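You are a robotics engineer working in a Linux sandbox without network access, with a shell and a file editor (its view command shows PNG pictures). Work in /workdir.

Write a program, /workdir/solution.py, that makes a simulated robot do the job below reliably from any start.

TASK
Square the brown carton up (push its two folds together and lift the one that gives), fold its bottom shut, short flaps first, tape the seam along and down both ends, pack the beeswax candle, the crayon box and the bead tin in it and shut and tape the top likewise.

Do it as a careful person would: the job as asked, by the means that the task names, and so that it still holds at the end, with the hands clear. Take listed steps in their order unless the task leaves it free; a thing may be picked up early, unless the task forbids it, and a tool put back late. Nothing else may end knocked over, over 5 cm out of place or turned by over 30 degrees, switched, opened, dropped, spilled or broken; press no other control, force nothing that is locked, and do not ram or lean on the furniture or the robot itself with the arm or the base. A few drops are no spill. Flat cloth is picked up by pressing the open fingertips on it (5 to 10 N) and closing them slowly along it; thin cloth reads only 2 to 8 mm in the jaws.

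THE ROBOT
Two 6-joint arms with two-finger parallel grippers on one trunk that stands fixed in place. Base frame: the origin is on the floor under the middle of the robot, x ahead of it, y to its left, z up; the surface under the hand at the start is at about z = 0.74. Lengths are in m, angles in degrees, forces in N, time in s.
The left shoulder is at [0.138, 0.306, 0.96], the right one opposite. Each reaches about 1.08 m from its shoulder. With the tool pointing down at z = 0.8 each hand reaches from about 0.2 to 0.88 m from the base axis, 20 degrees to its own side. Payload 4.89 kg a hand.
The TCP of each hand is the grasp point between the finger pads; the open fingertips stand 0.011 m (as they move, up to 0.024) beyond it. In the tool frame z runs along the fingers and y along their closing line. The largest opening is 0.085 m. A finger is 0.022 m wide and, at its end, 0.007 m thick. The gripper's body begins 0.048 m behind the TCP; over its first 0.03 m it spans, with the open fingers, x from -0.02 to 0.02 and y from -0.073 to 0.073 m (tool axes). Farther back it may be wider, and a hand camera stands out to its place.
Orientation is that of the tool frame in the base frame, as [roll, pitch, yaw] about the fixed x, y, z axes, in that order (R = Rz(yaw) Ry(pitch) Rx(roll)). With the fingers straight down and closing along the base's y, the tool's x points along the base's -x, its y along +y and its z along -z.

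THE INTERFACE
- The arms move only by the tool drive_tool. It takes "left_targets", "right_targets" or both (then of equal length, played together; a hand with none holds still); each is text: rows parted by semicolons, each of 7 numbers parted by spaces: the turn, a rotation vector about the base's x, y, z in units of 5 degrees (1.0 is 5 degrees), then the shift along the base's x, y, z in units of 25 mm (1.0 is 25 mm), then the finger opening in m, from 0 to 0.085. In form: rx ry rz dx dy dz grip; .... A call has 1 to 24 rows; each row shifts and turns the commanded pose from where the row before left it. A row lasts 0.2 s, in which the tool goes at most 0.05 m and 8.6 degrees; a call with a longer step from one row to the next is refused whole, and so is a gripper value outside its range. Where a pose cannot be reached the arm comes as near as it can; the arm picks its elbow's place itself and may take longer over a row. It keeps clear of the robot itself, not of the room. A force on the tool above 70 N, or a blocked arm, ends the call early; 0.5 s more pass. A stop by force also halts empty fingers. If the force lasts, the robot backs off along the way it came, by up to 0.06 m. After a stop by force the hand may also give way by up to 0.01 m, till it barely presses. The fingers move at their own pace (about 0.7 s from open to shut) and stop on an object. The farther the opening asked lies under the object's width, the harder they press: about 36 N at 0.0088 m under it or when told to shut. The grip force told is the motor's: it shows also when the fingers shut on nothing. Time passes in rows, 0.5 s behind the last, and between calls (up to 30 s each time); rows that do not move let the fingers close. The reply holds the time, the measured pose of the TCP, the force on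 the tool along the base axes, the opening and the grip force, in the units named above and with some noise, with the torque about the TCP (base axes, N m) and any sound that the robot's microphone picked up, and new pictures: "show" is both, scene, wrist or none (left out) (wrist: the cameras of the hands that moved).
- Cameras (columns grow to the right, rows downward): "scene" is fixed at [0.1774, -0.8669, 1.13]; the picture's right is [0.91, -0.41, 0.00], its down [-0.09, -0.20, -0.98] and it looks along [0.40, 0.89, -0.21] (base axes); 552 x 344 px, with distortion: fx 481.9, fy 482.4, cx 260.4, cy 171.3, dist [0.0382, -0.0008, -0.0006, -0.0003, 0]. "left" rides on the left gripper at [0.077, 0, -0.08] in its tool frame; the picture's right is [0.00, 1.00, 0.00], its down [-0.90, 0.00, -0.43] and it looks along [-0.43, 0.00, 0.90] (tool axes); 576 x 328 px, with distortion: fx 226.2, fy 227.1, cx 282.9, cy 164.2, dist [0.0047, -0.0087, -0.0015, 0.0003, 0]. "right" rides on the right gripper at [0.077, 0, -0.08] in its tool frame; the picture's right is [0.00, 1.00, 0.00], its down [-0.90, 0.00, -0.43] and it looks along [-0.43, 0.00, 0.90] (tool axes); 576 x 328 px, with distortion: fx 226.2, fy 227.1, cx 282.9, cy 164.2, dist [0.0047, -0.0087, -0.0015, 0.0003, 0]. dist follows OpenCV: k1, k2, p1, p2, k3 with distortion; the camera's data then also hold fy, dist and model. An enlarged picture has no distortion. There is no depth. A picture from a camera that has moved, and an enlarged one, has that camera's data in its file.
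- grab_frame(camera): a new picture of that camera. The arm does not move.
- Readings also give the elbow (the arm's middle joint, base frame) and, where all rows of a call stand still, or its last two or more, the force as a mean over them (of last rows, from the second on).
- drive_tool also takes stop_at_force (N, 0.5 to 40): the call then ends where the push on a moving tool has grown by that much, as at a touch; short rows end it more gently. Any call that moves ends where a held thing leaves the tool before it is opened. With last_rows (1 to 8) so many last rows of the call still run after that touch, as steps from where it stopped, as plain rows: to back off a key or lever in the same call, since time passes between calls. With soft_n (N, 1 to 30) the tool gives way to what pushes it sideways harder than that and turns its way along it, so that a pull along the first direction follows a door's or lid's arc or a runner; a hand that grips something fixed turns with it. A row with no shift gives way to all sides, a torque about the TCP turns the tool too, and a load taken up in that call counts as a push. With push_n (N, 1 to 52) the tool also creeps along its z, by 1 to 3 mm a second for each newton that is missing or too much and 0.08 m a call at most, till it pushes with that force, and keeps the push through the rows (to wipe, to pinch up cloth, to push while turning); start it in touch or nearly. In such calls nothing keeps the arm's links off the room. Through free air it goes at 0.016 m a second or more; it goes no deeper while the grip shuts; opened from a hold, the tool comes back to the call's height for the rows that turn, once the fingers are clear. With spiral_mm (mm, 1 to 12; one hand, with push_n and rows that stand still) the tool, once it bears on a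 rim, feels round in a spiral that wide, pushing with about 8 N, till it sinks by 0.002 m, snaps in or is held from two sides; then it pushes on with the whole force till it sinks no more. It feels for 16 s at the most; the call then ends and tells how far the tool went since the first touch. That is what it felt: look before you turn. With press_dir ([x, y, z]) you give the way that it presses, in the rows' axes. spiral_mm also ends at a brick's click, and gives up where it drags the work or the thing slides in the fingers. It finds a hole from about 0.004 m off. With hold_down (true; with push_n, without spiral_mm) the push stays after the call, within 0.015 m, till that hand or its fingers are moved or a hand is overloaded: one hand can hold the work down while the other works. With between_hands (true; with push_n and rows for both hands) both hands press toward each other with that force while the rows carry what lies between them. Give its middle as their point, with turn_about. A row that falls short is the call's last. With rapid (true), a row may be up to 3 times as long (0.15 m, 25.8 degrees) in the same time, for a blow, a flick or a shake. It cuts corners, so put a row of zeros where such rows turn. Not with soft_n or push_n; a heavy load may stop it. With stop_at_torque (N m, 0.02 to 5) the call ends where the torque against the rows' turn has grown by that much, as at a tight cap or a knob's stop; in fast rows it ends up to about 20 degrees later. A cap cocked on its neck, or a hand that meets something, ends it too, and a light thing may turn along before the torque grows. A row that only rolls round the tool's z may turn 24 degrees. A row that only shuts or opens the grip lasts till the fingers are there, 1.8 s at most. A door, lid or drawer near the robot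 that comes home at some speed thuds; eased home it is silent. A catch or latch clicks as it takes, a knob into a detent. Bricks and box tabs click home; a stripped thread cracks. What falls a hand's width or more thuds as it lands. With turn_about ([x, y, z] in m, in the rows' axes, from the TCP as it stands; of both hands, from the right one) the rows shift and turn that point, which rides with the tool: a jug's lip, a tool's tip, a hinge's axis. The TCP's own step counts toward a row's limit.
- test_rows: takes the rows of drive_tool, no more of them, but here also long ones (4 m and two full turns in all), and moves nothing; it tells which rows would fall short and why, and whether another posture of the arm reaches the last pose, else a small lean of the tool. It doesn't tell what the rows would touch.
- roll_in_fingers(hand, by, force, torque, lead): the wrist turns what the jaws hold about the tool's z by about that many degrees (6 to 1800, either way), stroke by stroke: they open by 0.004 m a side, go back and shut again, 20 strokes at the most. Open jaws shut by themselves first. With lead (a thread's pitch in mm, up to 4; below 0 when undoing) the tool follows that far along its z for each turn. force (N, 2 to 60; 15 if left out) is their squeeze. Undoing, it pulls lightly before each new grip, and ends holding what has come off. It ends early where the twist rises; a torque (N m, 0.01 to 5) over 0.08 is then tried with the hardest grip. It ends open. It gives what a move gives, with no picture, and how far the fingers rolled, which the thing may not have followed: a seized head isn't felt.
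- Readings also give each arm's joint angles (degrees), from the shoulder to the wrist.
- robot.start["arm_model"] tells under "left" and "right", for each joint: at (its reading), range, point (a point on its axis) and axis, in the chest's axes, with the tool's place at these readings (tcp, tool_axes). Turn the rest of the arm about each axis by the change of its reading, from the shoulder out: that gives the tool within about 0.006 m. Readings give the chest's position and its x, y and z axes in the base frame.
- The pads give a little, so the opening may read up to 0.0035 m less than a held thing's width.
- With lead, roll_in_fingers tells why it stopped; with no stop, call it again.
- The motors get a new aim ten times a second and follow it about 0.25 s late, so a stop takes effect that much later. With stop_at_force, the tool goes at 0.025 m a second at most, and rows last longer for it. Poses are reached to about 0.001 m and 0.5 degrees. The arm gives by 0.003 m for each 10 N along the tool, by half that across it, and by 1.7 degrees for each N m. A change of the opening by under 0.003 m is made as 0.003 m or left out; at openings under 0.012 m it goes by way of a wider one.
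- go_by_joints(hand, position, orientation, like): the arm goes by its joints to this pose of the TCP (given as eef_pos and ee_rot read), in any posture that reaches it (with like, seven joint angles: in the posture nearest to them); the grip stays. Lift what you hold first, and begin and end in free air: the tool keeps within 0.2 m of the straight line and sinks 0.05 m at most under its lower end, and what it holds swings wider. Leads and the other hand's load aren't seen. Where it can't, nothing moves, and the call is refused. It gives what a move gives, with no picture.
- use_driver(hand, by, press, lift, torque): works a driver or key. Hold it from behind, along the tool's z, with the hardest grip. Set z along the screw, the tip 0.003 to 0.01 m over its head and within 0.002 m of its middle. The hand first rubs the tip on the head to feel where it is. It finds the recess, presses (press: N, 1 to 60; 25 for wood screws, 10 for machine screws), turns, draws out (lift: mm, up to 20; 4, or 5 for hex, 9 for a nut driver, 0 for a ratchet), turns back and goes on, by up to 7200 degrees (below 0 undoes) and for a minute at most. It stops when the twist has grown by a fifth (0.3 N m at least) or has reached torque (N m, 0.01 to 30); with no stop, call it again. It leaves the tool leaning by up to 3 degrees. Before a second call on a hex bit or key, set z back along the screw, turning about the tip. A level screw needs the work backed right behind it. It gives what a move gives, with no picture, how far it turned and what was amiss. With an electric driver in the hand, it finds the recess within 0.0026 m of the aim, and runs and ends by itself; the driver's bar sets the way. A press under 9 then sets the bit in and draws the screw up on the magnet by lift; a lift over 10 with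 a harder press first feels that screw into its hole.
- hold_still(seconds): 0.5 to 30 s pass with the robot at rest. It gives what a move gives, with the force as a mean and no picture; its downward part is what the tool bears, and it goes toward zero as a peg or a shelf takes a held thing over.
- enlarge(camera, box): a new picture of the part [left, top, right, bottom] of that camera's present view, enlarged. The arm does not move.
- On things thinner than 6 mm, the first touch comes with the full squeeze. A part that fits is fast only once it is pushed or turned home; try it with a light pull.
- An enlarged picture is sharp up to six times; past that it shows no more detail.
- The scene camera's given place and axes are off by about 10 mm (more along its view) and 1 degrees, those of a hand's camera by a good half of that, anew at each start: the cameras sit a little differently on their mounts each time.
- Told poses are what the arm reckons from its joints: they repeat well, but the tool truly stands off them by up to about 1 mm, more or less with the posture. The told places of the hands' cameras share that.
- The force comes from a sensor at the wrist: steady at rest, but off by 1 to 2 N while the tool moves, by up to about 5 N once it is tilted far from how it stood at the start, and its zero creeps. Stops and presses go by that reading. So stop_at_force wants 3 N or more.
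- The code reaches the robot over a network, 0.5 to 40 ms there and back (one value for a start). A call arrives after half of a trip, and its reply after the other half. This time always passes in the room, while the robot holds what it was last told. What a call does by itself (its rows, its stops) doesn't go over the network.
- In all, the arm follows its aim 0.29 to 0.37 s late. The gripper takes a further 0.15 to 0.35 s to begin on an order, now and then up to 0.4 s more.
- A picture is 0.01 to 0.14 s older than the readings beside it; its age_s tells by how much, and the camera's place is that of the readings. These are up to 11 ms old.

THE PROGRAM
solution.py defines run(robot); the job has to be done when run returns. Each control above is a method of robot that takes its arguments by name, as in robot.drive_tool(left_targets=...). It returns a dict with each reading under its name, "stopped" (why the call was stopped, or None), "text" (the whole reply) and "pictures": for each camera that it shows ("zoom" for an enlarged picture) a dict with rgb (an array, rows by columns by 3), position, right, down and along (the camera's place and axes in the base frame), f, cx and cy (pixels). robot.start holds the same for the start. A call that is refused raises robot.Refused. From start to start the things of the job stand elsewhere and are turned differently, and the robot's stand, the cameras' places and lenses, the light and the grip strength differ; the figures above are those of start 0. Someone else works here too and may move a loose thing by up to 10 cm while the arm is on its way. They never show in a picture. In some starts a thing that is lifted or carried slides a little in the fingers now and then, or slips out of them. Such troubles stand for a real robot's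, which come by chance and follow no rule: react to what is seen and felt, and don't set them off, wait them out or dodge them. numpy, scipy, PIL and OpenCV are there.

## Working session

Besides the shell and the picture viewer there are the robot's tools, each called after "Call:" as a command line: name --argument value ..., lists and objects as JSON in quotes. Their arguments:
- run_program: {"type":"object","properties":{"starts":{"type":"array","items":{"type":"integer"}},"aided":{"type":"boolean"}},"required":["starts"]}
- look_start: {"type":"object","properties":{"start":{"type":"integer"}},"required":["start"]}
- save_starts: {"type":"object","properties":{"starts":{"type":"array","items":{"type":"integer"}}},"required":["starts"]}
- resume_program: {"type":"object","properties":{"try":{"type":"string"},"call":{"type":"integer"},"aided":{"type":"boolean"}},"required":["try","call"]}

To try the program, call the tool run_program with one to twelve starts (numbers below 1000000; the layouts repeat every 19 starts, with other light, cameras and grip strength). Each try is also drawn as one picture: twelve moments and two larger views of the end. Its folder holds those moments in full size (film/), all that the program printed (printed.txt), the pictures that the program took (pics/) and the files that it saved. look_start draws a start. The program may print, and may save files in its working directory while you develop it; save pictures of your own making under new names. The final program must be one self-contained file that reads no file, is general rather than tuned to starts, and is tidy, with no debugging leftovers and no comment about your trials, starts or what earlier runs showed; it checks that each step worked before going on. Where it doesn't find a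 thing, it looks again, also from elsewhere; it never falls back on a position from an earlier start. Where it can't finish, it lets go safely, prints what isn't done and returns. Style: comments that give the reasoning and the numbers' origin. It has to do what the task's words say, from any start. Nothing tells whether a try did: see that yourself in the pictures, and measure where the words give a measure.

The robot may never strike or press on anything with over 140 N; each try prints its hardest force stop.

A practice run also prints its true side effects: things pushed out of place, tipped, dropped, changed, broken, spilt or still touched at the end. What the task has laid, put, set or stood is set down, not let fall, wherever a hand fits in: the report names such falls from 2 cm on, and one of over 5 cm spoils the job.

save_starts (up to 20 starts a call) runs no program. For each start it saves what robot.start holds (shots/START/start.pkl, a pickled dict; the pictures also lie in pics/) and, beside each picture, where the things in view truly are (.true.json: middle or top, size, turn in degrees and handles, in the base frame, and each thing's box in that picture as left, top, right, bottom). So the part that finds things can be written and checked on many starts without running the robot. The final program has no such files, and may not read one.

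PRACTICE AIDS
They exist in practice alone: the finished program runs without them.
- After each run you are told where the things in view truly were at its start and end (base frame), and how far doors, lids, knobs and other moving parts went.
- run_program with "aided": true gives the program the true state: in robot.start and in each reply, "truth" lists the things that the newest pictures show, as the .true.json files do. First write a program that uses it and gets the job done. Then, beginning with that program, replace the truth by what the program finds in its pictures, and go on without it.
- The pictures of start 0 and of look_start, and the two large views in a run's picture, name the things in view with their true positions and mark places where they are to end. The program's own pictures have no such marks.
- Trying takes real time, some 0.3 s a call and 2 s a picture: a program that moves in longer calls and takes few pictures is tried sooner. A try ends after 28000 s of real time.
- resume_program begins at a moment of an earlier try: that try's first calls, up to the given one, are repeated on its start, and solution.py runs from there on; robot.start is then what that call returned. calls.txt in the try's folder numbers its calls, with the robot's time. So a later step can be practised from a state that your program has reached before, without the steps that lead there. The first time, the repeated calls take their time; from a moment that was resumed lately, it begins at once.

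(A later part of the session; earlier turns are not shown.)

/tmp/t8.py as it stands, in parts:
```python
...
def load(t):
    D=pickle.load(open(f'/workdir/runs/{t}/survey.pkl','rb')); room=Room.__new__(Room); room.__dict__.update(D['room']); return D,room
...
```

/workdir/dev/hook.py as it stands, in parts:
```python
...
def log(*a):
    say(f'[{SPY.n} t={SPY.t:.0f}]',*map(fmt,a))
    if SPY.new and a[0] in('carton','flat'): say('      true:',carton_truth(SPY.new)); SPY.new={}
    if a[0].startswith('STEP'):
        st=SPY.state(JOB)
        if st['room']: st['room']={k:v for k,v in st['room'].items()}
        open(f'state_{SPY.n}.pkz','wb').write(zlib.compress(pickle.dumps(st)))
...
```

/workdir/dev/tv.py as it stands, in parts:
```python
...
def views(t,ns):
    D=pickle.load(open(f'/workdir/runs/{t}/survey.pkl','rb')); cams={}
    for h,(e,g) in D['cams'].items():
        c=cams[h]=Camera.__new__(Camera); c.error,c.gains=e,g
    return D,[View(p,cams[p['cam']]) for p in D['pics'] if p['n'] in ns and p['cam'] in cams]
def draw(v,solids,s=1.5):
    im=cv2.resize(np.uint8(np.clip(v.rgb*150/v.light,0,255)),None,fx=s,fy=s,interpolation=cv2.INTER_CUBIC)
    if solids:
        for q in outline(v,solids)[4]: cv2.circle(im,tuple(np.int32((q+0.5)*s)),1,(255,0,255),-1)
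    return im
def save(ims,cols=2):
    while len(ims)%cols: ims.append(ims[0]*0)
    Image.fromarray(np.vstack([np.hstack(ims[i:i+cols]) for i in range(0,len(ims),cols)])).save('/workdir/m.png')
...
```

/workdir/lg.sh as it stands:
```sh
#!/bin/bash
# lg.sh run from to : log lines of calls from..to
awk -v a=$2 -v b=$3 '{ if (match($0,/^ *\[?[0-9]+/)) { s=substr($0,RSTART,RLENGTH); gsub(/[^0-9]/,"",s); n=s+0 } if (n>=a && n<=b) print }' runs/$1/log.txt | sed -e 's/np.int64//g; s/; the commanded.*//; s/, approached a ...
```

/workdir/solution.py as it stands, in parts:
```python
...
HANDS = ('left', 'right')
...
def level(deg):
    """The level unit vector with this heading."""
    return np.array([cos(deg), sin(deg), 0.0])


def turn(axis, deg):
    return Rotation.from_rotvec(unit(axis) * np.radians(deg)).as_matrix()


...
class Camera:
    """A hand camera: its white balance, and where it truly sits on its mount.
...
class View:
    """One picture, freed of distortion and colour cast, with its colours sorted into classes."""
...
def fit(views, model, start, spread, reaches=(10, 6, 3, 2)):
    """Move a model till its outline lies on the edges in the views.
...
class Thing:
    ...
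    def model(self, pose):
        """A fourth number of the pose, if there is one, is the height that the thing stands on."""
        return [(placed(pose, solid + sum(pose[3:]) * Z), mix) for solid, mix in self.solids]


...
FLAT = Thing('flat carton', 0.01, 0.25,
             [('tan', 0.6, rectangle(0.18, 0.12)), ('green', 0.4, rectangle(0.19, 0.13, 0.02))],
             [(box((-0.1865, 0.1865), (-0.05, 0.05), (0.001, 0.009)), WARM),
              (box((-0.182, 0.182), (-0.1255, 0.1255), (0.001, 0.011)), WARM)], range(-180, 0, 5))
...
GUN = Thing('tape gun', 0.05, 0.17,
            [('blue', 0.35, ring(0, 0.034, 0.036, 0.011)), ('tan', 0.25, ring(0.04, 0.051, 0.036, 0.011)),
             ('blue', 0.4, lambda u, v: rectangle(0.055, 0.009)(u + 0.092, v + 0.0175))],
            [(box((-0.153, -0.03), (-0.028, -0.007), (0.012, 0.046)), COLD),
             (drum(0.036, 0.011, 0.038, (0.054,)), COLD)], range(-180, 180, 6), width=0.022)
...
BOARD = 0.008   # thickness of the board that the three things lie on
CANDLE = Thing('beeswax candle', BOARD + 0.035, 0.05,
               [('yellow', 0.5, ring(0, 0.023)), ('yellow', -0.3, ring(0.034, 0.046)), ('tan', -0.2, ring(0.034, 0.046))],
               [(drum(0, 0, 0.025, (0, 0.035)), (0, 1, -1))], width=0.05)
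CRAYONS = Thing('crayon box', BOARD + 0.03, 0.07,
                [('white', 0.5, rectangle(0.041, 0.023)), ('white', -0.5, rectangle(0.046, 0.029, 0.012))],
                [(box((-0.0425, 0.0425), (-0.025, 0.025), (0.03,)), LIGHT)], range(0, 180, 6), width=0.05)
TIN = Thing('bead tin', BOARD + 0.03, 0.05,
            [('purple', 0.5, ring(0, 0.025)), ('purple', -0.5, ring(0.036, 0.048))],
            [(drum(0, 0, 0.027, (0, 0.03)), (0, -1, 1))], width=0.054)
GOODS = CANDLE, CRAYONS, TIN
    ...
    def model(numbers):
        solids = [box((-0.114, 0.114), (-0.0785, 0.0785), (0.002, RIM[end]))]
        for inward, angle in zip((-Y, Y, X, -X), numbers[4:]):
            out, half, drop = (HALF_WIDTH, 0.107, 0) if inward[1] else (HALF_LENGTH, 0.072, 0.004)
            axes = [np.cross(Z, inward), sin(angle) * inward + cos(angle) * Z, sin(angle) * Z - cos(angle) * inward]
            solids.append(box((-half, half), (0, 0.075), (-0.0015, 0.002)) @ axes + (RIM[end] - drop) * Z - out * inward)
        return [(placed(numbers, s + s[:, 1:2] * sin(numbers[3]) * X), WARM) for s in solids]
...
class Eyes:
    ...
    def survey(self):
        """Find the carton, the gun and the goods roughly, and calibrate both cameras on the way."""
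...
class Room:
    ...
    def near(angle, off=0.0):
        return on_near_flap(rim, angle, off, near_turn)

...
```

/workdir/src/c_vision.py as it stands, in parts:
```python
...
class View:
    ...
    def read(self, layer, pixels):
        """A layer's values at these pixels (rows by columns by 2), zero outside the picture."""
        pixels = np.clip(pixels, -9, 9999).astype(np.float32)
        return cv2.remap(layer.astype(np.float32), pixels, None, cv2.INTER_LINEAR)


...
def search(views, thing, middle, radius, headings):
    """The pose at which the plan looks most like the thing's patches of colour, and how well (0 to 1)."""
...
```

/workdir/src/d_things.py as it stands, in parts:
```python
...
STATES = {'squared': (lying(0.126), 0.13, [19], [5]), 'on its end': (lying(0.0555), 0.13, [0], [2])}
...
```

```bash
cd /workdir && cat > tp.sh <<'E'
#!/bin/bash
# one line per taping: forces on the far wall, sounds
for d in runs/$1_start*; do python - $d <<'P'
import sys,re
o=''
for l in open(sys.argv[1]+'/log.txt'):
    if 'variants' in l: o=sys.argv[1][-7:]+' '+l.split('variants')[1].strip()+' |'
    elif not o: continue
    elif 'gun c=' in l and '|' in o and 'g(' not in o: o+=' g('+re.search(r'c=\[(.*?)\]',l)[1].strip()+')'
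    elif m:=re.search(r"bear (\S+) \{'right': (\S+)\} \{'right': (\S+)\}",l): o+=f' {float(m[1])-float(m[3]):.1f}'
    elif 'heard' in l: o+=' '+''.join(w[0].upper() for w in re.findall('rip|snap|thud',l))
    elif 'bear 13' in l and not o.endswith('/'): o+=' /'
    elif '] tape [' in l: print(o,'->',round(min(eval(l.split('tape ')[1])),2)); o=''
P
done
E
chmod +x tp.sh; ./tp.sh 049
```

```text
start39 100 40 25 -90 | g(-0.4 -0.1 -1.8) 5.5 R 4.5 4.9 R 4.4 5.9 R 0.1 -0.3 6.8 RR 4.1 7.6 6.6 RR / 7.7 6.8 RRR 7.9 R 7.1 0.7 3.8 R 4.8 5.0 R 5.6 R 5.9 5.9 S -> 0.75
start39 100 40 38 -90 | g(-2.8 -0.6 -0.4) R 5.2 SR 4.2 5.2 R 5.0 R 0.7 0.4 6.9 RR 3.6 7.3 6.7 RR / R 8.2 6.5 RR 5.8 R 3.1 R 4.9 R 6.0 R 5.5 SR 4.8 5.6 S -> 0.68
start40 100 40 25 -90 | g(1.1 0.3 0.1) 5.2 R 4.6 R 5.4 R 1.5 0.8 7.2 7.1 R 4.6 R 7.6 5.2 RR / 8.4 4.4 6.9 RRR 5.9 R 2.7 R 5.0 R 4.6 5.5 R 6.5 5.5 S -> 0.82
start41 100 40 25 -90 | g(2.5 0.3 0.) 5.8 R 4.6 R 6.2 R 4.9 R 0.0 1.6 7.0 RR 6.4 RR / R 8.7 6.7 RRR 6.6 R 3.6 R 5.2 R 5.0 R 6.3 4.5 6.0 S -> 0.61
start41 100 40 38 -90 | g(3.3 -0.3 -0.7) R 5.6 SR 5.1 R 5.7 R -0.5 3.5 7.0 RR 5.9 RR / R 6.3 RR 6.1 R R 5.6 R 6.2 R 4.2 6.8 SR 6.1 S -> 0.61
start42 100 40 25 -90 | g(3.7 0.2 3.6) 5.2 4.5 5.2 5.5 5.7 6.1 6.4 6.5 -0.3 6.8 6.5 / 6.1 5.5 4.8 4.9 5.7 5.5 5.2 -> 0.01
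start42 100 40 25 -90 | g(4.6 0.3 1.7) 5.9 R 5.1 R 4.6 6.0 R -1.3 6.5 RR 6.3 RR / 6.0 RRRR 4.7 R 6.3 R R 5.6 R 5.9 R 5.7 6.1 S -> 0.76
start42 100 40 38 -90 | g(3.7 -0.6  3.5) 5.5 5.2 4.4 6.2 6.7 5.8 6.0 -0.9 5.9 6.2 / 6.7 6.2 4.8 5.4 5.2 5.7 6.1 -> 0.02
start42 100 40 38 -90 | g(5.1 -0.2  2.) R 6.7 SR 6.0 R 5.7 R -0.5 6.6 RR 4.4 7.4 6.1 RR / R 7.8 6.0 RR 5.9 R R 3.5 4.3 5.5 R 5.1 R 5.9 SR 6.0 S -> 0.6
start43 100 40 25 -90 | g(2.1 -0.   0.8) 5.8 R 5.6 R 5.1 R 0.7 3.1 7.5 5.6 RR 5.9 RR / 9.9 5.9 RRRR 8.9 7.0 0.5 3.7 R 4.7 5.4 4.4 R 5.7 5.7 R 6.1 S -> 0.58
start43 100 40 38 -90 | g(1.6 -0.4  1.5) R 5.2 SR 4.6 5.5 R 4.6 R 1.0 1.1 8.0 4.8 7.5 5.3 R 7.0 RR / R 8.7 5.8 RR 6.6 R 2.6 R 3.7 5.0 R 5.8 R 5.6 SR 6.0 S -> 0.52
start44 100 40 38 -90 | g(-0.4 -1.2  1.6) 5.5 R 4.9 R 4.4 5.9 R -0.8 0.0 7.4 6.1 RR 6.7 RR / 8.4 6.4 RR 6.4 R 3.7 R 4.9 R 4.4 6.0 R 5.4 5.5 S -> 0.55
start44 90 40 38 -90 | g(-0.2 -0.7  1.9) R 5.3 SR 5.2 R 5.2 -0.2 0.6 R 7.8 6.3 RR 6.8 RR / R 7.5 5.2 RR 6.4 R R 4.1 4.9 R 5.5 R 5.4 SR 5.5 S -> 0.62
start46 90 40 38 -90 | g(-5.5 -0.7  4.4) 5.9 4.2 5.6 4.9 6.6 5.2 7.6 5.3 7.8 -1.8 -1.7 4.7 5.7 R 5.2 R / 6.1 SR 4.9 R R 5.2 R 5.5 R 5.7 6.2 S -> 0.02
start46 90 40 38 -90 | g(-2.8 -0.5  2.6) 5.2 R 5.2 R 5.4 R -1.0 -1.3 6.7 RR 5.7 RRR / 5.5 RR 4.9 R R 5.8 R 6.1 R 5.8 5.2 S -> 0.63
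start46 90 40 38 -90 | g(-4.  -0.8  0.8) RSR 6.6 R 5.0 R 5.4 R -1.0 -1.2 6.1 RR 5.0 RR / R 5.7 RR 5.5 R R 6.0 R 4.8 5.9 R 6.2 SR 6.4 S -> 0.43
start47 90 40 25 -90 | g(0.2 -0.5 -6.2) 6.6 5.0 R 5.2 R -0.8 2.2 6.6 6.5 SR / 6.9 5.9 5.1 5.6 4.7 6.1 6.2 -> 0.0
start47 90 40 25 -90 | g(-1.   0.   1.6) 5.9 R 5.0 R 5.7 R -0.3 0.1 7.5 5.9 RR 6.5 RR / 6.4 RRRR 6.0 3.2 R 4.2 5.6 R 4.7 5.6 R 6.1 6.4 S -> 0.59
start47 90 40 38 -90 | g(0.1 -0.3  0.8) R 5.8 SR 5.1 R 5.8 R -0.6 3.1 5.7 RR 5.7 RR / R 6.9 RR 6.3 R R 4.6 5.1 R 5.2 R 6.2 SR 6.2 S -> 0.56
start48 100 40 25 -90 | g(-8.6  0.2  3.8) 5.9 4.8 5.1 6.7 5.8 6.0 -0.5 -0.3 0.0 5.9 6.8 / 5.6 5.7 3.5 4.9 4.7 5.8 5.2 4.6 4.7 5.3 -> 0.0
start49 100 40 38 -90 | g(-4.5 -0.1  3.2) 5.1 5.7 4.8 6.3 R 6.2 R 6.3 R 0.1 -0.1 7.2 6.3 RR 6.7 RR / 7.3 7.1 RRR 5.2 3.2 R 3.8 6.0 R 5.9 R 5.8 5.8 S -> 0.67
start49 100 40 38 -90 | g(-3.8 -0.3  4.1) 5.5 5.5 4.7 6.5 5.6 6.8 6.0 0.2 0.3 2.2 R 7.6 7.0 2.9 8.6 4.3 7.4 6.6 S / 5.2 6.0 R 4.5 6.4 5.4 5.8 5.6 -> 0.02
start49 100 40 38 -90 | g(-2.6 -0.5 -1.) RSR 5.6 SR 5.0 R 5.2 R -0.1 -0.4 6.7 RR 3.4 8.4 4.1 7.1 RR / R 8.3 6.8 RR 6.1 R 2.9 R 4.5 5.3 R 6.7 R 5.9 SR 5.4 S -> 0.71
start51 90 40 38 -90 | g(-1.9 -0.7  0.2) 5.3 R 4.4 5.7 R 4.9 R -1.1 -0.6 7.0 RR 6.2 RRR / 6.4 RR 5.2 R R 4.9 R 5.7 R 6.0 5.4 S -> 0.7
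start51 90 40 38 -90 | g(-1.9 -0.3 -0.4) R 6.3 SR 5.4 R 5.7 0.0 0.3 R 6.2 RR 6.5 RR / 6.8 RR 6.3 R 3.1 R 4.7 5.5 R 5.7 R 5.9 SR 5.6 S -> 0.48
```

```bash
cd /workdir && for d in runs/049_start*; do python - $d <<'P'
import sys,re,numpy as np
o=None
for l in open(sys.argv[1]+'/log.txt'):
    if 'variants' in l: o=[]
    elif o is not None and 'gun c=' in l:
        c,h=[np.array(x.split(),float) for x in re.findall(r'=\[(.*?)\]',l)]
        o.append(f'x={c[0]:5.1f} ang={np.degrees(np.arctan2(c[2]-h[2],94)):5.1f} z={h[2]+(c[2]-h[2])*.45:4.1f} rz={c[2]+1.5*(c[2]-h[2]):5.1f}')
    elif o is not None and '] tape [' in l: print(sys.argv[1][-2:],' | '.join(o),'->',round(min(eval(l.split('tape ')[1])),2)); o=None
P
done; ./lg.sh 049_start45 14 36 170; ./lg.sh 049_start40 315 335; ./lg.sh 049_start48 165 180
```

```text
39 x= -0.4 ang= -2.2 z= 0.2 rz= -7.2 | x=  0.3 ang= -0.7 z= 0.8 rz= -1.5 -> 0.75
39 x= -2.8 ang= -1.8 z= 1.2 rz= -4.8 | x= -2.1 ang= -0.1 z= 1.5 rz=  1.2 -> 0.68
40 x=  1.1 ang= -1.8 z= 1.8 rz= -4.4 | x=  1.2 ang= -0.6 z= 1.9 rz= -0.1 -> 0.82
41 x=  2.5 ang= -0.7 z= 0.7 rz= -1.8 | x=  3.3 ang= -0.5 z= 0.8 rz= -0.8 -> 0.61
41 x=  3.3 ang= -1.9 z= 1.0 rz= -5.3 | x=  2.5 ang= -1.5 z= 1.5 rz= -3.4 -> 0.61
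42 x=  3.7 ang=  3.7 z= 0.2 rz= 12.7 | x=  3.5 ang=  4.4 z= 0.7 rz= 15.5 -> 0.01
42 x=  4.6 ang=  0.2 z= 1.5 rz=  2.3 | x=  4.5 ang=  0.5 z= 1.6 rz=  3.5 -> 0.76
42 x=  3.7 ang=  4.2 z=-0.3 rz= 13.9 | x=  3.2 ang=  6.0 z= 0.2 rz= 20.3 -> 0.02
42 x=  5.1 ang=  0.4 z= 1.7 rz=  2.9 | x=  4.6 ang=  1.3 z= 1.8 rz=  6.2 -> 0.6
43 x=  2.1 ang= -1.5 z= 2.1 rz= -2.8 | x=  2.3 ang= -0.1 z= 2.5 rz=  2.1 -> 0.58
43 x=  1.6 ang= -1.0 z= 2.4 rz= -0.9 | x=  1.4 ang=  1.1 z= 2.6 rz=  6.3 -> 0.52
44 x= -0.4 ang= -0.2 z= 1.8 rz=  1.2 | x=  0.8 ang=  0.5 z= 2.3 rz=  3.9 -> 0.55
44 x= -0.2 ang= -0.4 z= 2.2 rz=  1.0 | x=  0.9 ang=  0.7 z= 2.7 rz=  5.2 -> 0.62
46 x= -5.5 ang=  3.9 z= 0.9 rz= 14.0 | x= -5.1 ang=  4.0 z= 1.3 rz= 14.7 -> 0.02
46 x= -2.8 ang=  0.5 z= 2.2 rz=  3.8 | x= -3.0 ang=  0.6 z= 2.1 rz=  4.2 -> 0.63
46 x= -4.0 ang=  0.1 z= 0.7 rz=  1.1 | x= -4.0 ang=  0.0 z= 1.4 rz=  1.4 -> 0.43
47 x=  0.2 ang= -5.2 z=-1.5 rz=-19.1 | x=  0.1 ang= -5.4 z=-1.9 rz=-20.2 -> 0.0
47 x= -1.0 ang= -0.5 z= 2.1 rz=  0.3 | x= -0.2 ang=  0.7 z= 2.3 rz=  4.8 -> 0.59
47 x=  0.1 ang= -1.2 z= 1.8 rz= -2.0 | x=  0.2 ang=  0.0 z= 2.5 rz=  2.5 -> 0.56
48 x= -8.6 ang=  6.0 z=-1.6 rz= 18.6 | x= -7.5 ang=  5.8 z=-1.4 rz= 18.3 -> 0.0
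49 x= -4.5 ang=  2.9 z= 0.6 rz= 10.4 | x= -1.2 ang=  0.1 z= 1.9 rz=  2.3 -> 0.67
49 x= -3.8 ang=  5.0 z=-0.5 rz= 16.6 | x= -3.8 ang=  5.2 z=-0.1 rz= 17.4 -> 0.02
49 x= -2.6 ang= -2.5 z= 1.3 rz= -7.1 | x= -2.3 ang= -2.1 z= 1.6 rz= -5.5 -> 0.71
51 x= -1.9 ang= -1.2 z= 1.2 rz= -2.6 | x= -1.8 ang= -0.5 z= 1.5 rz= -0.1 -> 0.7
51 x= -1.9 ang= -1.8 z= 1.2 rz= -4.9 | x= -1.6 ang= -0.8 z= 0.9 rz= -1.8 -> 0.48
[14 t=17] measure flat carton [0.6489, 0.0389, -79.1145] [0.0044, -0.0096, 0.8855] 0.5293
[14 t=17] measure tape gun [0.6281, -0.2617, -8.1304] [0.0036, -0.0151, 3.8696] 0.5888
[14 t=17] measure beeswax candle [0.7856, 0.4084, 0.2219, 0.0194] [-0.0039, -0.0, 0.2219, 0.0114] 0.9988
[14 t=17] measure crayon box [0.6964, 0.4116, 87.8467, 0.021] [-0.0031, -0.0018, -2.1533, 0.013] 0.9384
[14 t=17] measure bead tin [0.6088, 0.4148, 1.7105, 0.0217] [-0.0007, 0.0013, 1.7105, 0.0137] 0.9558
[14 t=17] site ease 1.6 456 [0.5889, 0.0789, 0.0]
[14 t=17] site ease 1.6 405 [0.5859, 0.0589, 0.0]
[14 t=17] STEP square the carton
[17 t=35] measure flat carton [0.6451, 0.0427, -79.7295] [-0.0038, -0.0012, -0.615] 0.5621
[17 t=35] flat [0.6451, 0.0427, -79.7295]
      true: backB=0 backT=0 backW=178 frontB=0 frontT=0 leftB=0 leftT=0 leftW=2 rightB=-0 rightT=-0 rightW=2 c=[0.632, 0.119, 0.742] yaw=-79.0 tilt=0
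[17 t=35] drag [0.6451, 0.0427, 10.2705] [0.6451, 0.0427, 10.2705] 1.5677 1.5677
[20 t=38] measure flat carton [0.6455, 0.0399, -81.0601] [0.0003, -0.0028, -1.3305] 0.4024
[20 t=38] MISHAP square the carton the flat carton is not where it was seen
[27 t=46] carton squared [0.6328, 0.1021, 9.6011, 21.5388] 0.2592
      true: backB=0 backT=0 backW=178 frontT=0 leftB=0 leftT=0 leftW=2 rightB=-0 rightT=-0 rightW=2 c=[0.632, 0.119, 0.742] yaw=-79.0 tilt=0
[30 t=47] carton squared [0.6529, -0.0016, 11.7253, 15.6306] 0.3926
      true: c=[0.632, 0.119, 0.742] yaw=-79.0 tilt=0
[33 t=50] measure flat carton [0.6453, 0.0427, -79.7489] [-0.0048, 0.0001, -0.0194] 0.5888
[33 t=50] flat [0.6453, 0.0427, -79.7489]
      true: backB=0 backT=0 backW=178 frontB=0 frontT=0 leftB=0 leftT=0 leftW=2 rightB=-0 rightT=-0 rightW=2 c=[0.632, 0.119, 0.742] yaw=-79.0 tilt=0
[33 t=50] drag [0.6453, 0.0427, 10.2511] [0.6453, 0.0427, 10.2511] 1.5677 1.5677
[36 t=53] measure flat carton [0.6459, 0.0432, -81.8467] [0.0006, 0.0005, -2.0979] 0.3268
[36 t=53] MISHAP square the carton the flat carton is not where it was seen
    315 heard: rip
[317 t=594] bear 6 {'right': 6} {'right': 3.0734}
    318 heard: rip
[318 t=596] bear 6 {'right': 9.0734} {'right': 1.0803}
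    319 heard: rip
[320 t=598] bear 6 {'right': 10.1537} {'right': 1.2328}
[321 t=600] bear 6 {'right': 11.3865} {'right': 0.1951}
    322 heard: rip
[323 t=602] bear 6 {'right': 11.5815} {'right': 0.169}
    324 heard: snap, rip
[325 t=605] bear 6 {'right': 11.7505} {'right': 0.0345}
   [326] near true: backB=90 backT=90 backW=90 frontT=90 leftT=90 leftW=90 rightB=90 rightT=90 rightW=90 c=[0.642, 0.137, 0.792] yaw=-10.0 tilt=90
       gun c=[ 1.5 -1.1  0.1] handle=[-92.6 -16.4   2.3] roller_z=-3.2 [0.432, 0.098, 0.916] -8.0 92
[326 t=605]  |l p=0.6956,0.0918,0.8685 e=0.7,0.4,4.7 a=0.5 F=-2.4,-4.0,13.9 w=0.0 |r p=0.3813,0.1070,0.9380 e=-1.7,0.9,-0.2 a=2.2 F=-7.4,1.5,-1.9 w=22.5
    327 heard: snap
    329 heard: thud
    329 stopped in row 15 (right hand): the held thing left the tool
[330 t=616] MISHAP tape the top the tape gun has slipped out of the fingers
l last):
  File "solution.py", line 1690, in do
  File "solution.py", line 1569, in tape
  File "solution.py", line 1468, in put_gun_back
  File "solution.py", line 1220, in set_down
  File "solution.py", line 262, in travel
  File "solution.py", line 218, in move
<run_path>.Failed: the tape gun has slipped out of the fingers

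During handling of the above exception, another exception occurred:

Traceback (most recent call last):
  File "solution.py", line 1764, in run
  File "solution.py", line 1780, in main
  File "solution.py", line 1693, in do
  File "solution.py", line 1234, in recover
  File "solution.py", line 218, in move
<run_path>.Failed: the tape gun has slipped out of the fingers

[166 t=311] measure tape gun [0.6896, -0.2298, -4.1612] [-0.0008, 0.0015, 1.8388] 0.9873
[166 t=311] measure tape gun [0.7167, -0.2661, -3.4376] [0.0213, -0.0398, -21.4376] 0.8718
[166 t=311] measure tape gun [0.5094, -0.2476, -176.4406] [-0.006, -0.0062, 3.5594] 0.3269
[166 t=311] recognise tape gun [[[0.6896, -0.2298, -4.1612], 0.9803], [[0.7167, -0.2661, -3.4376], 0.7198], [[0.5094, -0.2476, -176.4406], 0.3881]]
[169 t=316] measure tape gun [0.7, -0.2275, -3.7177] [0.0104, 0.0022, 0.4435] 1.0
[169 t=316] measure tape gun [0.6988, -0.2281, -3.8701] [0.0092, 0.0017, 0.2911] 0.8255
[172 t=322] gripped tape gun 0.022
    174 heard: thud
    174 stopped in row 8 (right hand): the held thing left the tool
[175 t=327] MISHAP tape the bottom the tape gun has slipped out of the fingers
Traceback (most recent call last):
  File "solution.py", line 1690, in do
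  File "solution.py", line 1565, in tape
  File "solution.py", line 1464, in take_gun
  File "solution.py", line 274, in rise
  File "solution.py", line 218, in move
<run_path>.Failed: the tape gun has slipped out of the fingers

During handling of the above exception, another exception occurred:

Traceback (most recent call last):
  File "solution.py", line 1764, in run
  File "solution.py", line 1780, in main
  File "solution.py", line 1693, in do
  File "solution.py", line 1234, in recover
  File "solution.py", line 218, in move
<run_path>.Failed: the tape gun has slipped out of the fingers
```

```bash
cd /workdir && cat > dev/cal.py <<'E'
import sys; sys.path.insert(0,'/workdir/dev')
from tv import *
import solution as S
S.log=lambda *a:None
NAMES={GUN:'blue tape gun',CANDLE:'beeswax candle',CRAYONS:'crayon box',TIN:'bead tin'}
def truth_error(t):
    """camera errors from the true places"""
    D=pickle.load(open(f'/workdir/runs/{t}/survey.pkl','rb')); out={}; T={}
    P=[p for p in D['pics'] if p['cam'] in HANDS and p['n']<=20]
    for p in P:
        for k,v in p['truth'].items(): T.setdefault(k,v)
    solids=[]
    c=T.get('brown carton')
    if c: pose=np.r_[np.array(c['centre'][:2])+0.0765*level(c['yaw'])[:2],c['yaw']]; solids+=FLAT.model(pose)
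    for th,n in NAMES.items():
        if n in T: solids+=th.model(np.r_[T[n]['centre'][:2],T[n]['yaw']+(0 if th is not CRAYONS else 0),0 if th is GUN else BOARD])
    return D,P,solids,T
if __name__=='__main__':
    D,P,solids,T=truth_error('049_start45')
    print({h:np.r_[e[:3]*1000,np.degrees(e[3:])].round(1) for h,(e,g) in D['cams'].items()})
    _,V=views('049_start45',range(21))
    save([draw(v,[s for s,_ in solids],0.7) for v in V],4)
E
python dev/cal.py
```

```text
{'left': array([  9.9,   3.5, -20.4,  -0.5,   1.3,  -0.2]), 'right': array([ -4.9,   2.6, -12.8,  -0.5,  -0.2,   0.6])}
```

View /workdir/m.png

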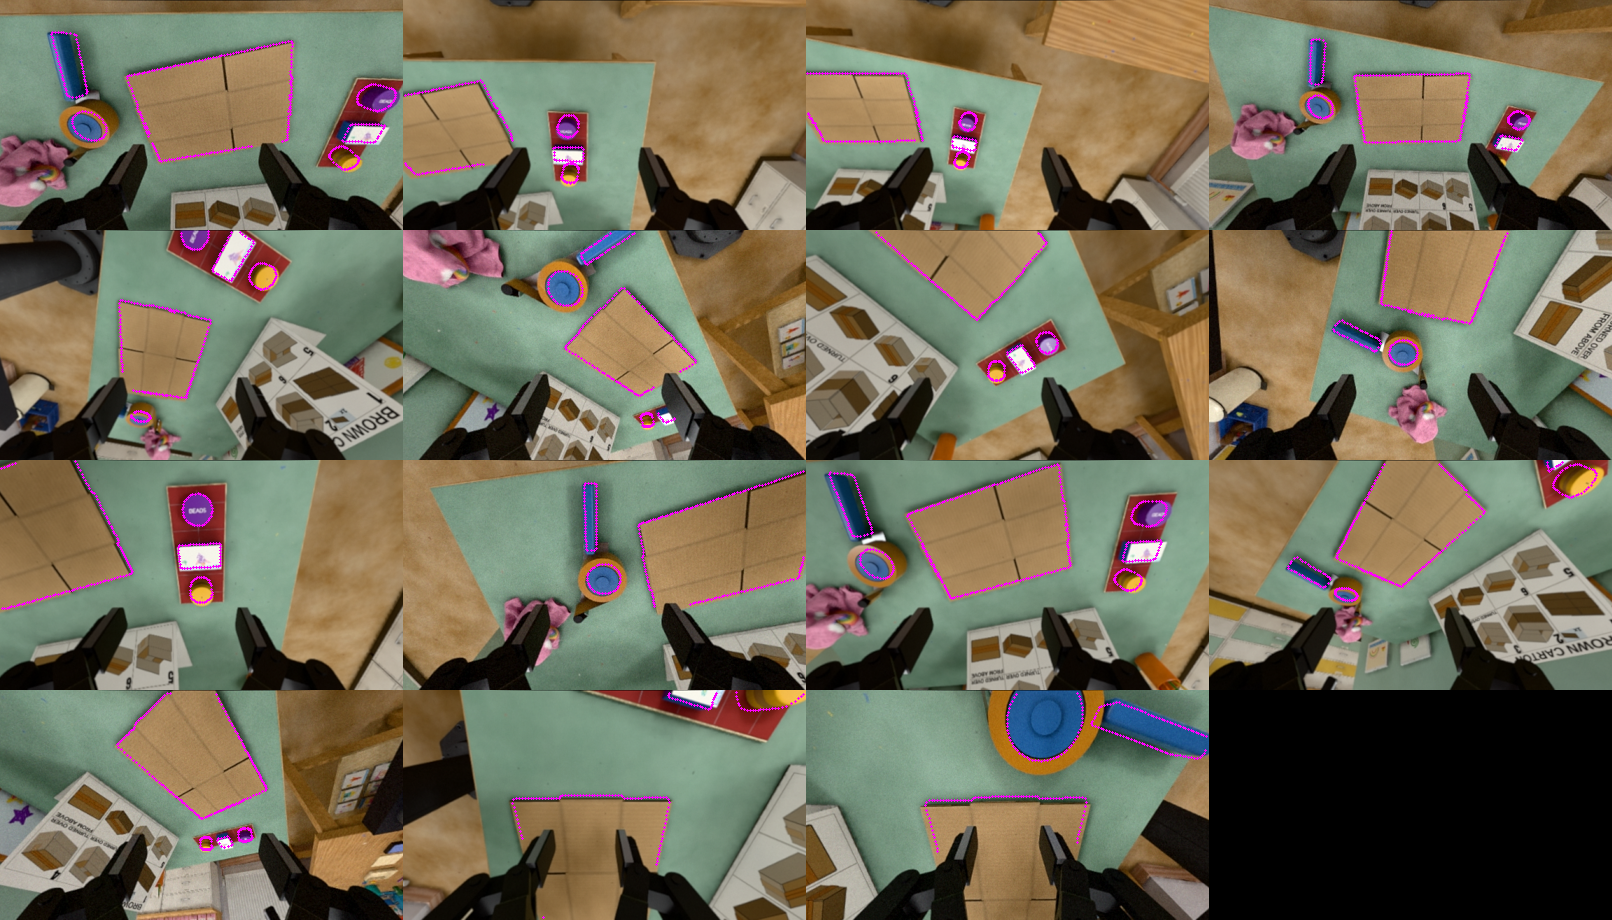

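```bash
cd /workdir && cat > dev/cal2.py <<'E'
import sys; sys.path.insert(0,'/workdir/dev')
from tv import *
import solution as S, glob
S.log=lambda *a:None
NAMES={GUN:'blue tape gun',CANDLE:'beeswax candle',CRAYONS:'crayon box',TIN:'bead tin'}
def calibrate(cams,views,places):
    def scene(numbers):
        for camera,error in zip(cams.values(),numbers[:12].reshape(2,6)): camera.error=error
        return [s for (thing,near),place in zip(places.items(),numbers[12:].reshape(-1,3)) for s in thing.model(np.r_[place,near[3:]])]
    start=np.concatenate([c.error for c in cams.values()]+[p[:3] for p in places.values()])
    n,c=fit(views,scene,start,[0.008,0.008,0.015,0.012,0.012,0.012]*2+[0.02,0.02,8]*len(places),(16,12,9,6,4,3,2))
    return {t:np.r_[p,places[t][3:]] for t,p in zip(places,n[12:].reshape(-1,3))},c
def one(t):
    D=pickle.load(open(f'/workdir/runs/{t}/survey.pkl','rb')); T={}
    P=[p for p in D['pics'] if p['cam'] in HANDS and p['n']<=14]
    for p in P:
        for k,v in p['truth'].items(): T.setdefault(k,v)
    cams={h:Camera([p for p in P if p['cam']==h][0]) for h in HANDS}
    V=[View(p,cams[p['cam']]) for p in P]; t0=time.process_time()
    mid=sum(np.array(P[0]['reading'][h+'_eef_pos']) for h in HANDS)/2
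    f={x:search(V[:4],x,mid,0.75,x.headings)[0] for x in (FLAT,GUN,TIN)}
    goods=search(V[:4],CRAYONS,f[TIN],0.2,CRAYONS.headings)[0]
    pl={x:search(V,x,f[x],0.05,x.headings)[0] for x in (FLAT,GUN)}
    pl.update({x:np.r_[search(V,x,goods,0.2,x.headings)[0],BOARD] for x in GOODS})
    pl,c=calibrate(cams,V,pl); t0=time.process_time()-t0
    tr={x:np.array(T[n]['centre'][:2]) for x,n in NAMES.items() if n in T}
    if 'brown carton' in T: tr[FLAT]=np.array(T['brown carton']['centre'][:2])+0.0765*level(T['brown carton']['yaw'])[:2]
    o=f'{t} c={c:.2f} {t0:.0f}s '+' '.join(f'{x.name[:4]}({(pl[x][0]-p[0])*1e3:.1f},{(pl[x][1]-p[1])*1e3:.1f})' for x,p in tr.items())
    # hover views of the gun, held out
    errs=[]
    for new in (0,1):
        cs=cams if new else {h:Camera.__new__(Camera) for h in HANDS}
        if not new:
            for h in HANDS: cs[h].error,cs[h].gains=D['cams'][h]
        for p in D['pics']:
            g=p['truth'].get('blue tape gun')
            if p['cam']=='right' and p['n']>20 and g and g['centre'][2]<0.772 and p['position'][2]<0.95 and np.hypot(*(np.array(p['position'][:2])-g['centre'][:2]))<0.25:
                true=np.r_[g['centre'][:2],g['yaw']]; q,c=fit([View(p,cs['right'])],GUN.model,true,(0.02,0.02,8),(16,10,6,3,2))
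                errs.append(f'{((q-true)@turn(Z,true[2]))[:2].round(4)*1e3}'); break
    return o+' hover '+' -> '.join(errs)
if __name__=='__main__':
    from multiprocessing import Pool
    ts=[d.split('/')[-1] for a in sys.argv[1:] for d in sorted(glob.glob(f'/workdir/runs/{a}*'))]
    for o in Pool(2).imap(one,ts): print(o,flush=True)
E
time python dev/cal2.py 049 043
```

```text
049_start39 c=0.97 5s tape(0.7,-2.3) bees(1.1,-0.5) cray(0.9,-0.7) bead(1.7,0.4) flat(1.0,-0.3) hover [ 4.7 -1.4] -> [-1.4 -2.3]
049_start40 c=0.97 5s tape(1.5,-0.2) bees(-0.5,-0.8) cray(0.3,-0.6) bead(0.9,0.4) flat(1.1,0.3) hover [1.1 0.1] -> [2.6 0.7]
049_start41 c=0.97 5s tape(0.5,-0.5) bees(-0.6,-0.0) cray(-0.6,0.5) bead(1.3,0.7) flat(0.0,1.6) hover [-0.4  0.9] -> [-0.4 -0.7]
049_start42 c=0.97 5s tape(1.4,-2.4) bees(0.3,-1.1) cray(0.8,-0.5) bead(1.2,-0.6) flat(-0.6,-0.4) hover [-5.1 -0.2] -> [-0.8 -3.2]
049_start43 c=0.97 5s tape(2.1,-0.2) bees(0.0,-0.6) cray(0.6,-0.2) bead(0.4,0.0) flat(0.8,1.1) hover [1.3 0.3] -> [3.1 0.1]
049_start44 c=0.96 5s tape(2.5,0.2) bees(-1.5,0.3) cray(-0.7,0.7) bead(-0.2,0.9) flat(1.2,1.4) hover [1.9 1.3] -> [3.  1.6]
049_start45 c=0.98 5s tape(1.7,-1.3) bees(-1.6,-1.0) cray(-1.1,-1.5) bead(-0.7,-1.2) flat(-1.2,0.1) hover 
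049_start46 c=0.95 5s tape(0.3,-0.4) bees(-0.1,2.4) cray(-0.2,2.3) bead(0.5,1.2) flat(0.2,3.1) hover [4.6 0.6] -> [ 0.8 -0.6]
049_start47 c=0.97 5s tape(1.3,0.0) bees(-0.3,1.2) cray(-0.3,1.7) bead(0.4,2.0) flat(-0.3,2.0) hover [4.6 0.7] -> [ 0.2 -1.1]
049_start48 c=0.97 5s tape(-0.4,-1.4) bees(-2.5,0.1) cray(-1.9,0.3) bead(-1.2,0.1) flat(-1.9,0.8) hover [11.4  0.5] -> [-2.  -1.7]
049_start49 c=0.97 5s tape(1.7,-0.9) bees(0.4,0.1) cray(-0.3,-0.4) bead(0.9,0.1) flat(0.8,0.5) hover [6.9 0.9] -> [3.5 0.1]
049_start51 c=0.99 5s tape(-0.2,-2.2) bees(-0.7,-0.2) cray(-0.1,-0.4) bead(1.0,0.1) flat(0.9,0.1) hover [ 6.5 -0.2] -> [ 3.6 -1.2]
043_start19 c=0.96 5s tape(1.0,-0.5) bees(1.0,0.0) cray(1.0,0.9) bead(1.6,1.5) flat(0.6,0.6) hover [0.7 0.4] -> [-1.5 -1.5]
043_start23 c=0.98 5s tape(1.2,-0.1) bees(0.1,1.1) cray(0.4,1.4) bead(0.5,1.2) flat(-0.9,1.7) hover [-7.8  1. ] -> [-0.1 -0.4]
043_start27 c=0.95 5s tape(-0.5,-1.6) bees(-0.4,1.2) cray(-0.5,1.2) bead(-0.1,0.2) flat(0.3,1.7) hover [ 3.8 -0.8] -> [ 1.3 -2.8]
043_start31 c=0.96 5s tape(1.2,-1.2) bees(0.2,-0.4) cray(0.7,-0.3) bead(0.8,0.3) flat(-0.8,-0.1) hover [ 5.  -0.6] -> [ 1.2 -1.4]
043_start32 c=0.98 5s tape(0.1,-1.2) bees(0.1,-0.2) cray(0.6,-0.1) bead(2.0,0.4) flat(1.1,0.7) hover [-0.6  0.8] -> [ 2.8 -0.2]
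043_start34 c=0.94 5s tape(0.2,-1.0) bees(-0.5,0.5) cray(-0.1,0.7) bead(-0.3,1.5) flat(-1.4,0.5) hover [3.3 0.1] -> [ 0.7 -0.2]
real	0m52.754s
user	1m40.610s
sys	0m1.845s
```

```bash
cd /workdir && cat > dev/cal3.py <<'E'
import sys; sys.path.insert(0,'/workdir/dev')
from cal2 import *
import re
def two(t):
    D=pickle.load(open(f'/workdir/runs/{t}/survey.pkl','rb'))
    P=[p for p in D['pics'] if p['cam'] in HANDS and p['n']<=14]
    cams={h:Camera([p for p in P if p['cam']==h][0]) for h in HANDS}
    V=[View(p,cams[p['cam']]) for p in P]
    L=open(f'/workdir/runs/{t}/log.txt').read()
    pl={x:np.array(eval(re.search(rf'measure {x.name} (\[.*?\])',L)[1])) for x in (FLAT,GUN,*GOODS)}
    for x in GOODS: pl[x][3]=BOARD
    calibrate(cams,V,pl)
    old={h:Camera.__new__(Camera) for h in HANDS}
    for h in HANDS: old[h].error,old[h].gains=D['cams'][h]
    o=t[-2:]
    for state in ('bottom open','top open'):
        m=re.search(rf'\[(\d+) t=\d+\] carton {state} (\[.*?\])',L)
        if not m: continue
        n=int(m[1]); Q=[p for p in D['pics'] if p['n'] in (n-1,n) and p['cam'] in HANDS]
        tr={k:v for p in Q for k,v in p['truth'].items()}
        k=tr.get('brown carton inside')
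        if not k: continue
        true=np.array((k.get('top') or k['centre'])[:2]); o+=f' | {state}'
        for cs in (old,cams):
            model,_,shape,spread=STATES[state]
            f,c=fit([View(p,cs[p['cam']]) for p in Q],model,np.array(eval(m[2])),[0.015,0.015,5,*spread])
            o+=f' ({(f[0]-true[0])*1e3:4.1f},{(f[1]-true[1])*1e3:4.1f}) {c:.2f}'
    return o
if __name__=='__main__':
    from multiprocessing import Pool
    ts=[d.split('/')[-1] for a in sys.argv[1:] for d in sorted(glob.glob(f'/workdir/runs/{a}*'))]
    for o in Pool(2).imap(two,ts): print(o,flush=True)
E
time python dev/cal3.py 049
```

```text
39 | bottom open (-3.7,-0.8) 0.85 (-3.7,-0.1) 0.84
40 | bottom open (-1.6,-0.1) 0.77 (-1.4, 0.6) 0.77
41 | bottom open ( 0.1, 0.5) 0.81 ( 0.5, 0.5) 0.83
42 | bottom open ( 0.2,-1.4) 0.70 ( 0.7,-1.0) 0.82
43 | bottom open ( 0.3, 0.4) 0.88 ( 0.6, 0.4) 0.87
44 | bottom open (-1.1, 0.6) 0.71 (-1.1, 0.6) 0.72
45
46 | bottom open (-0.7, 1.0) 0.71 (-0.9, 1.8) 0.73
47 | bottom open (-0.8, 0.6) 0.91 (-0.9, 1.0) 0.91
48 | bottom open (-1.3,-1.6) 0.88 (-0.8,-0.3) 0.90
49 | bottom open (-2.9,-0.4) 0.77 (-2.6,-0.6) 0.79
51 | bottom open ( 2.5,-1.2) 0.74 ( 2.7,-2.1) 0.79
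real	0m16.789s
user	0m31.107s
sys	0m0.768s
```

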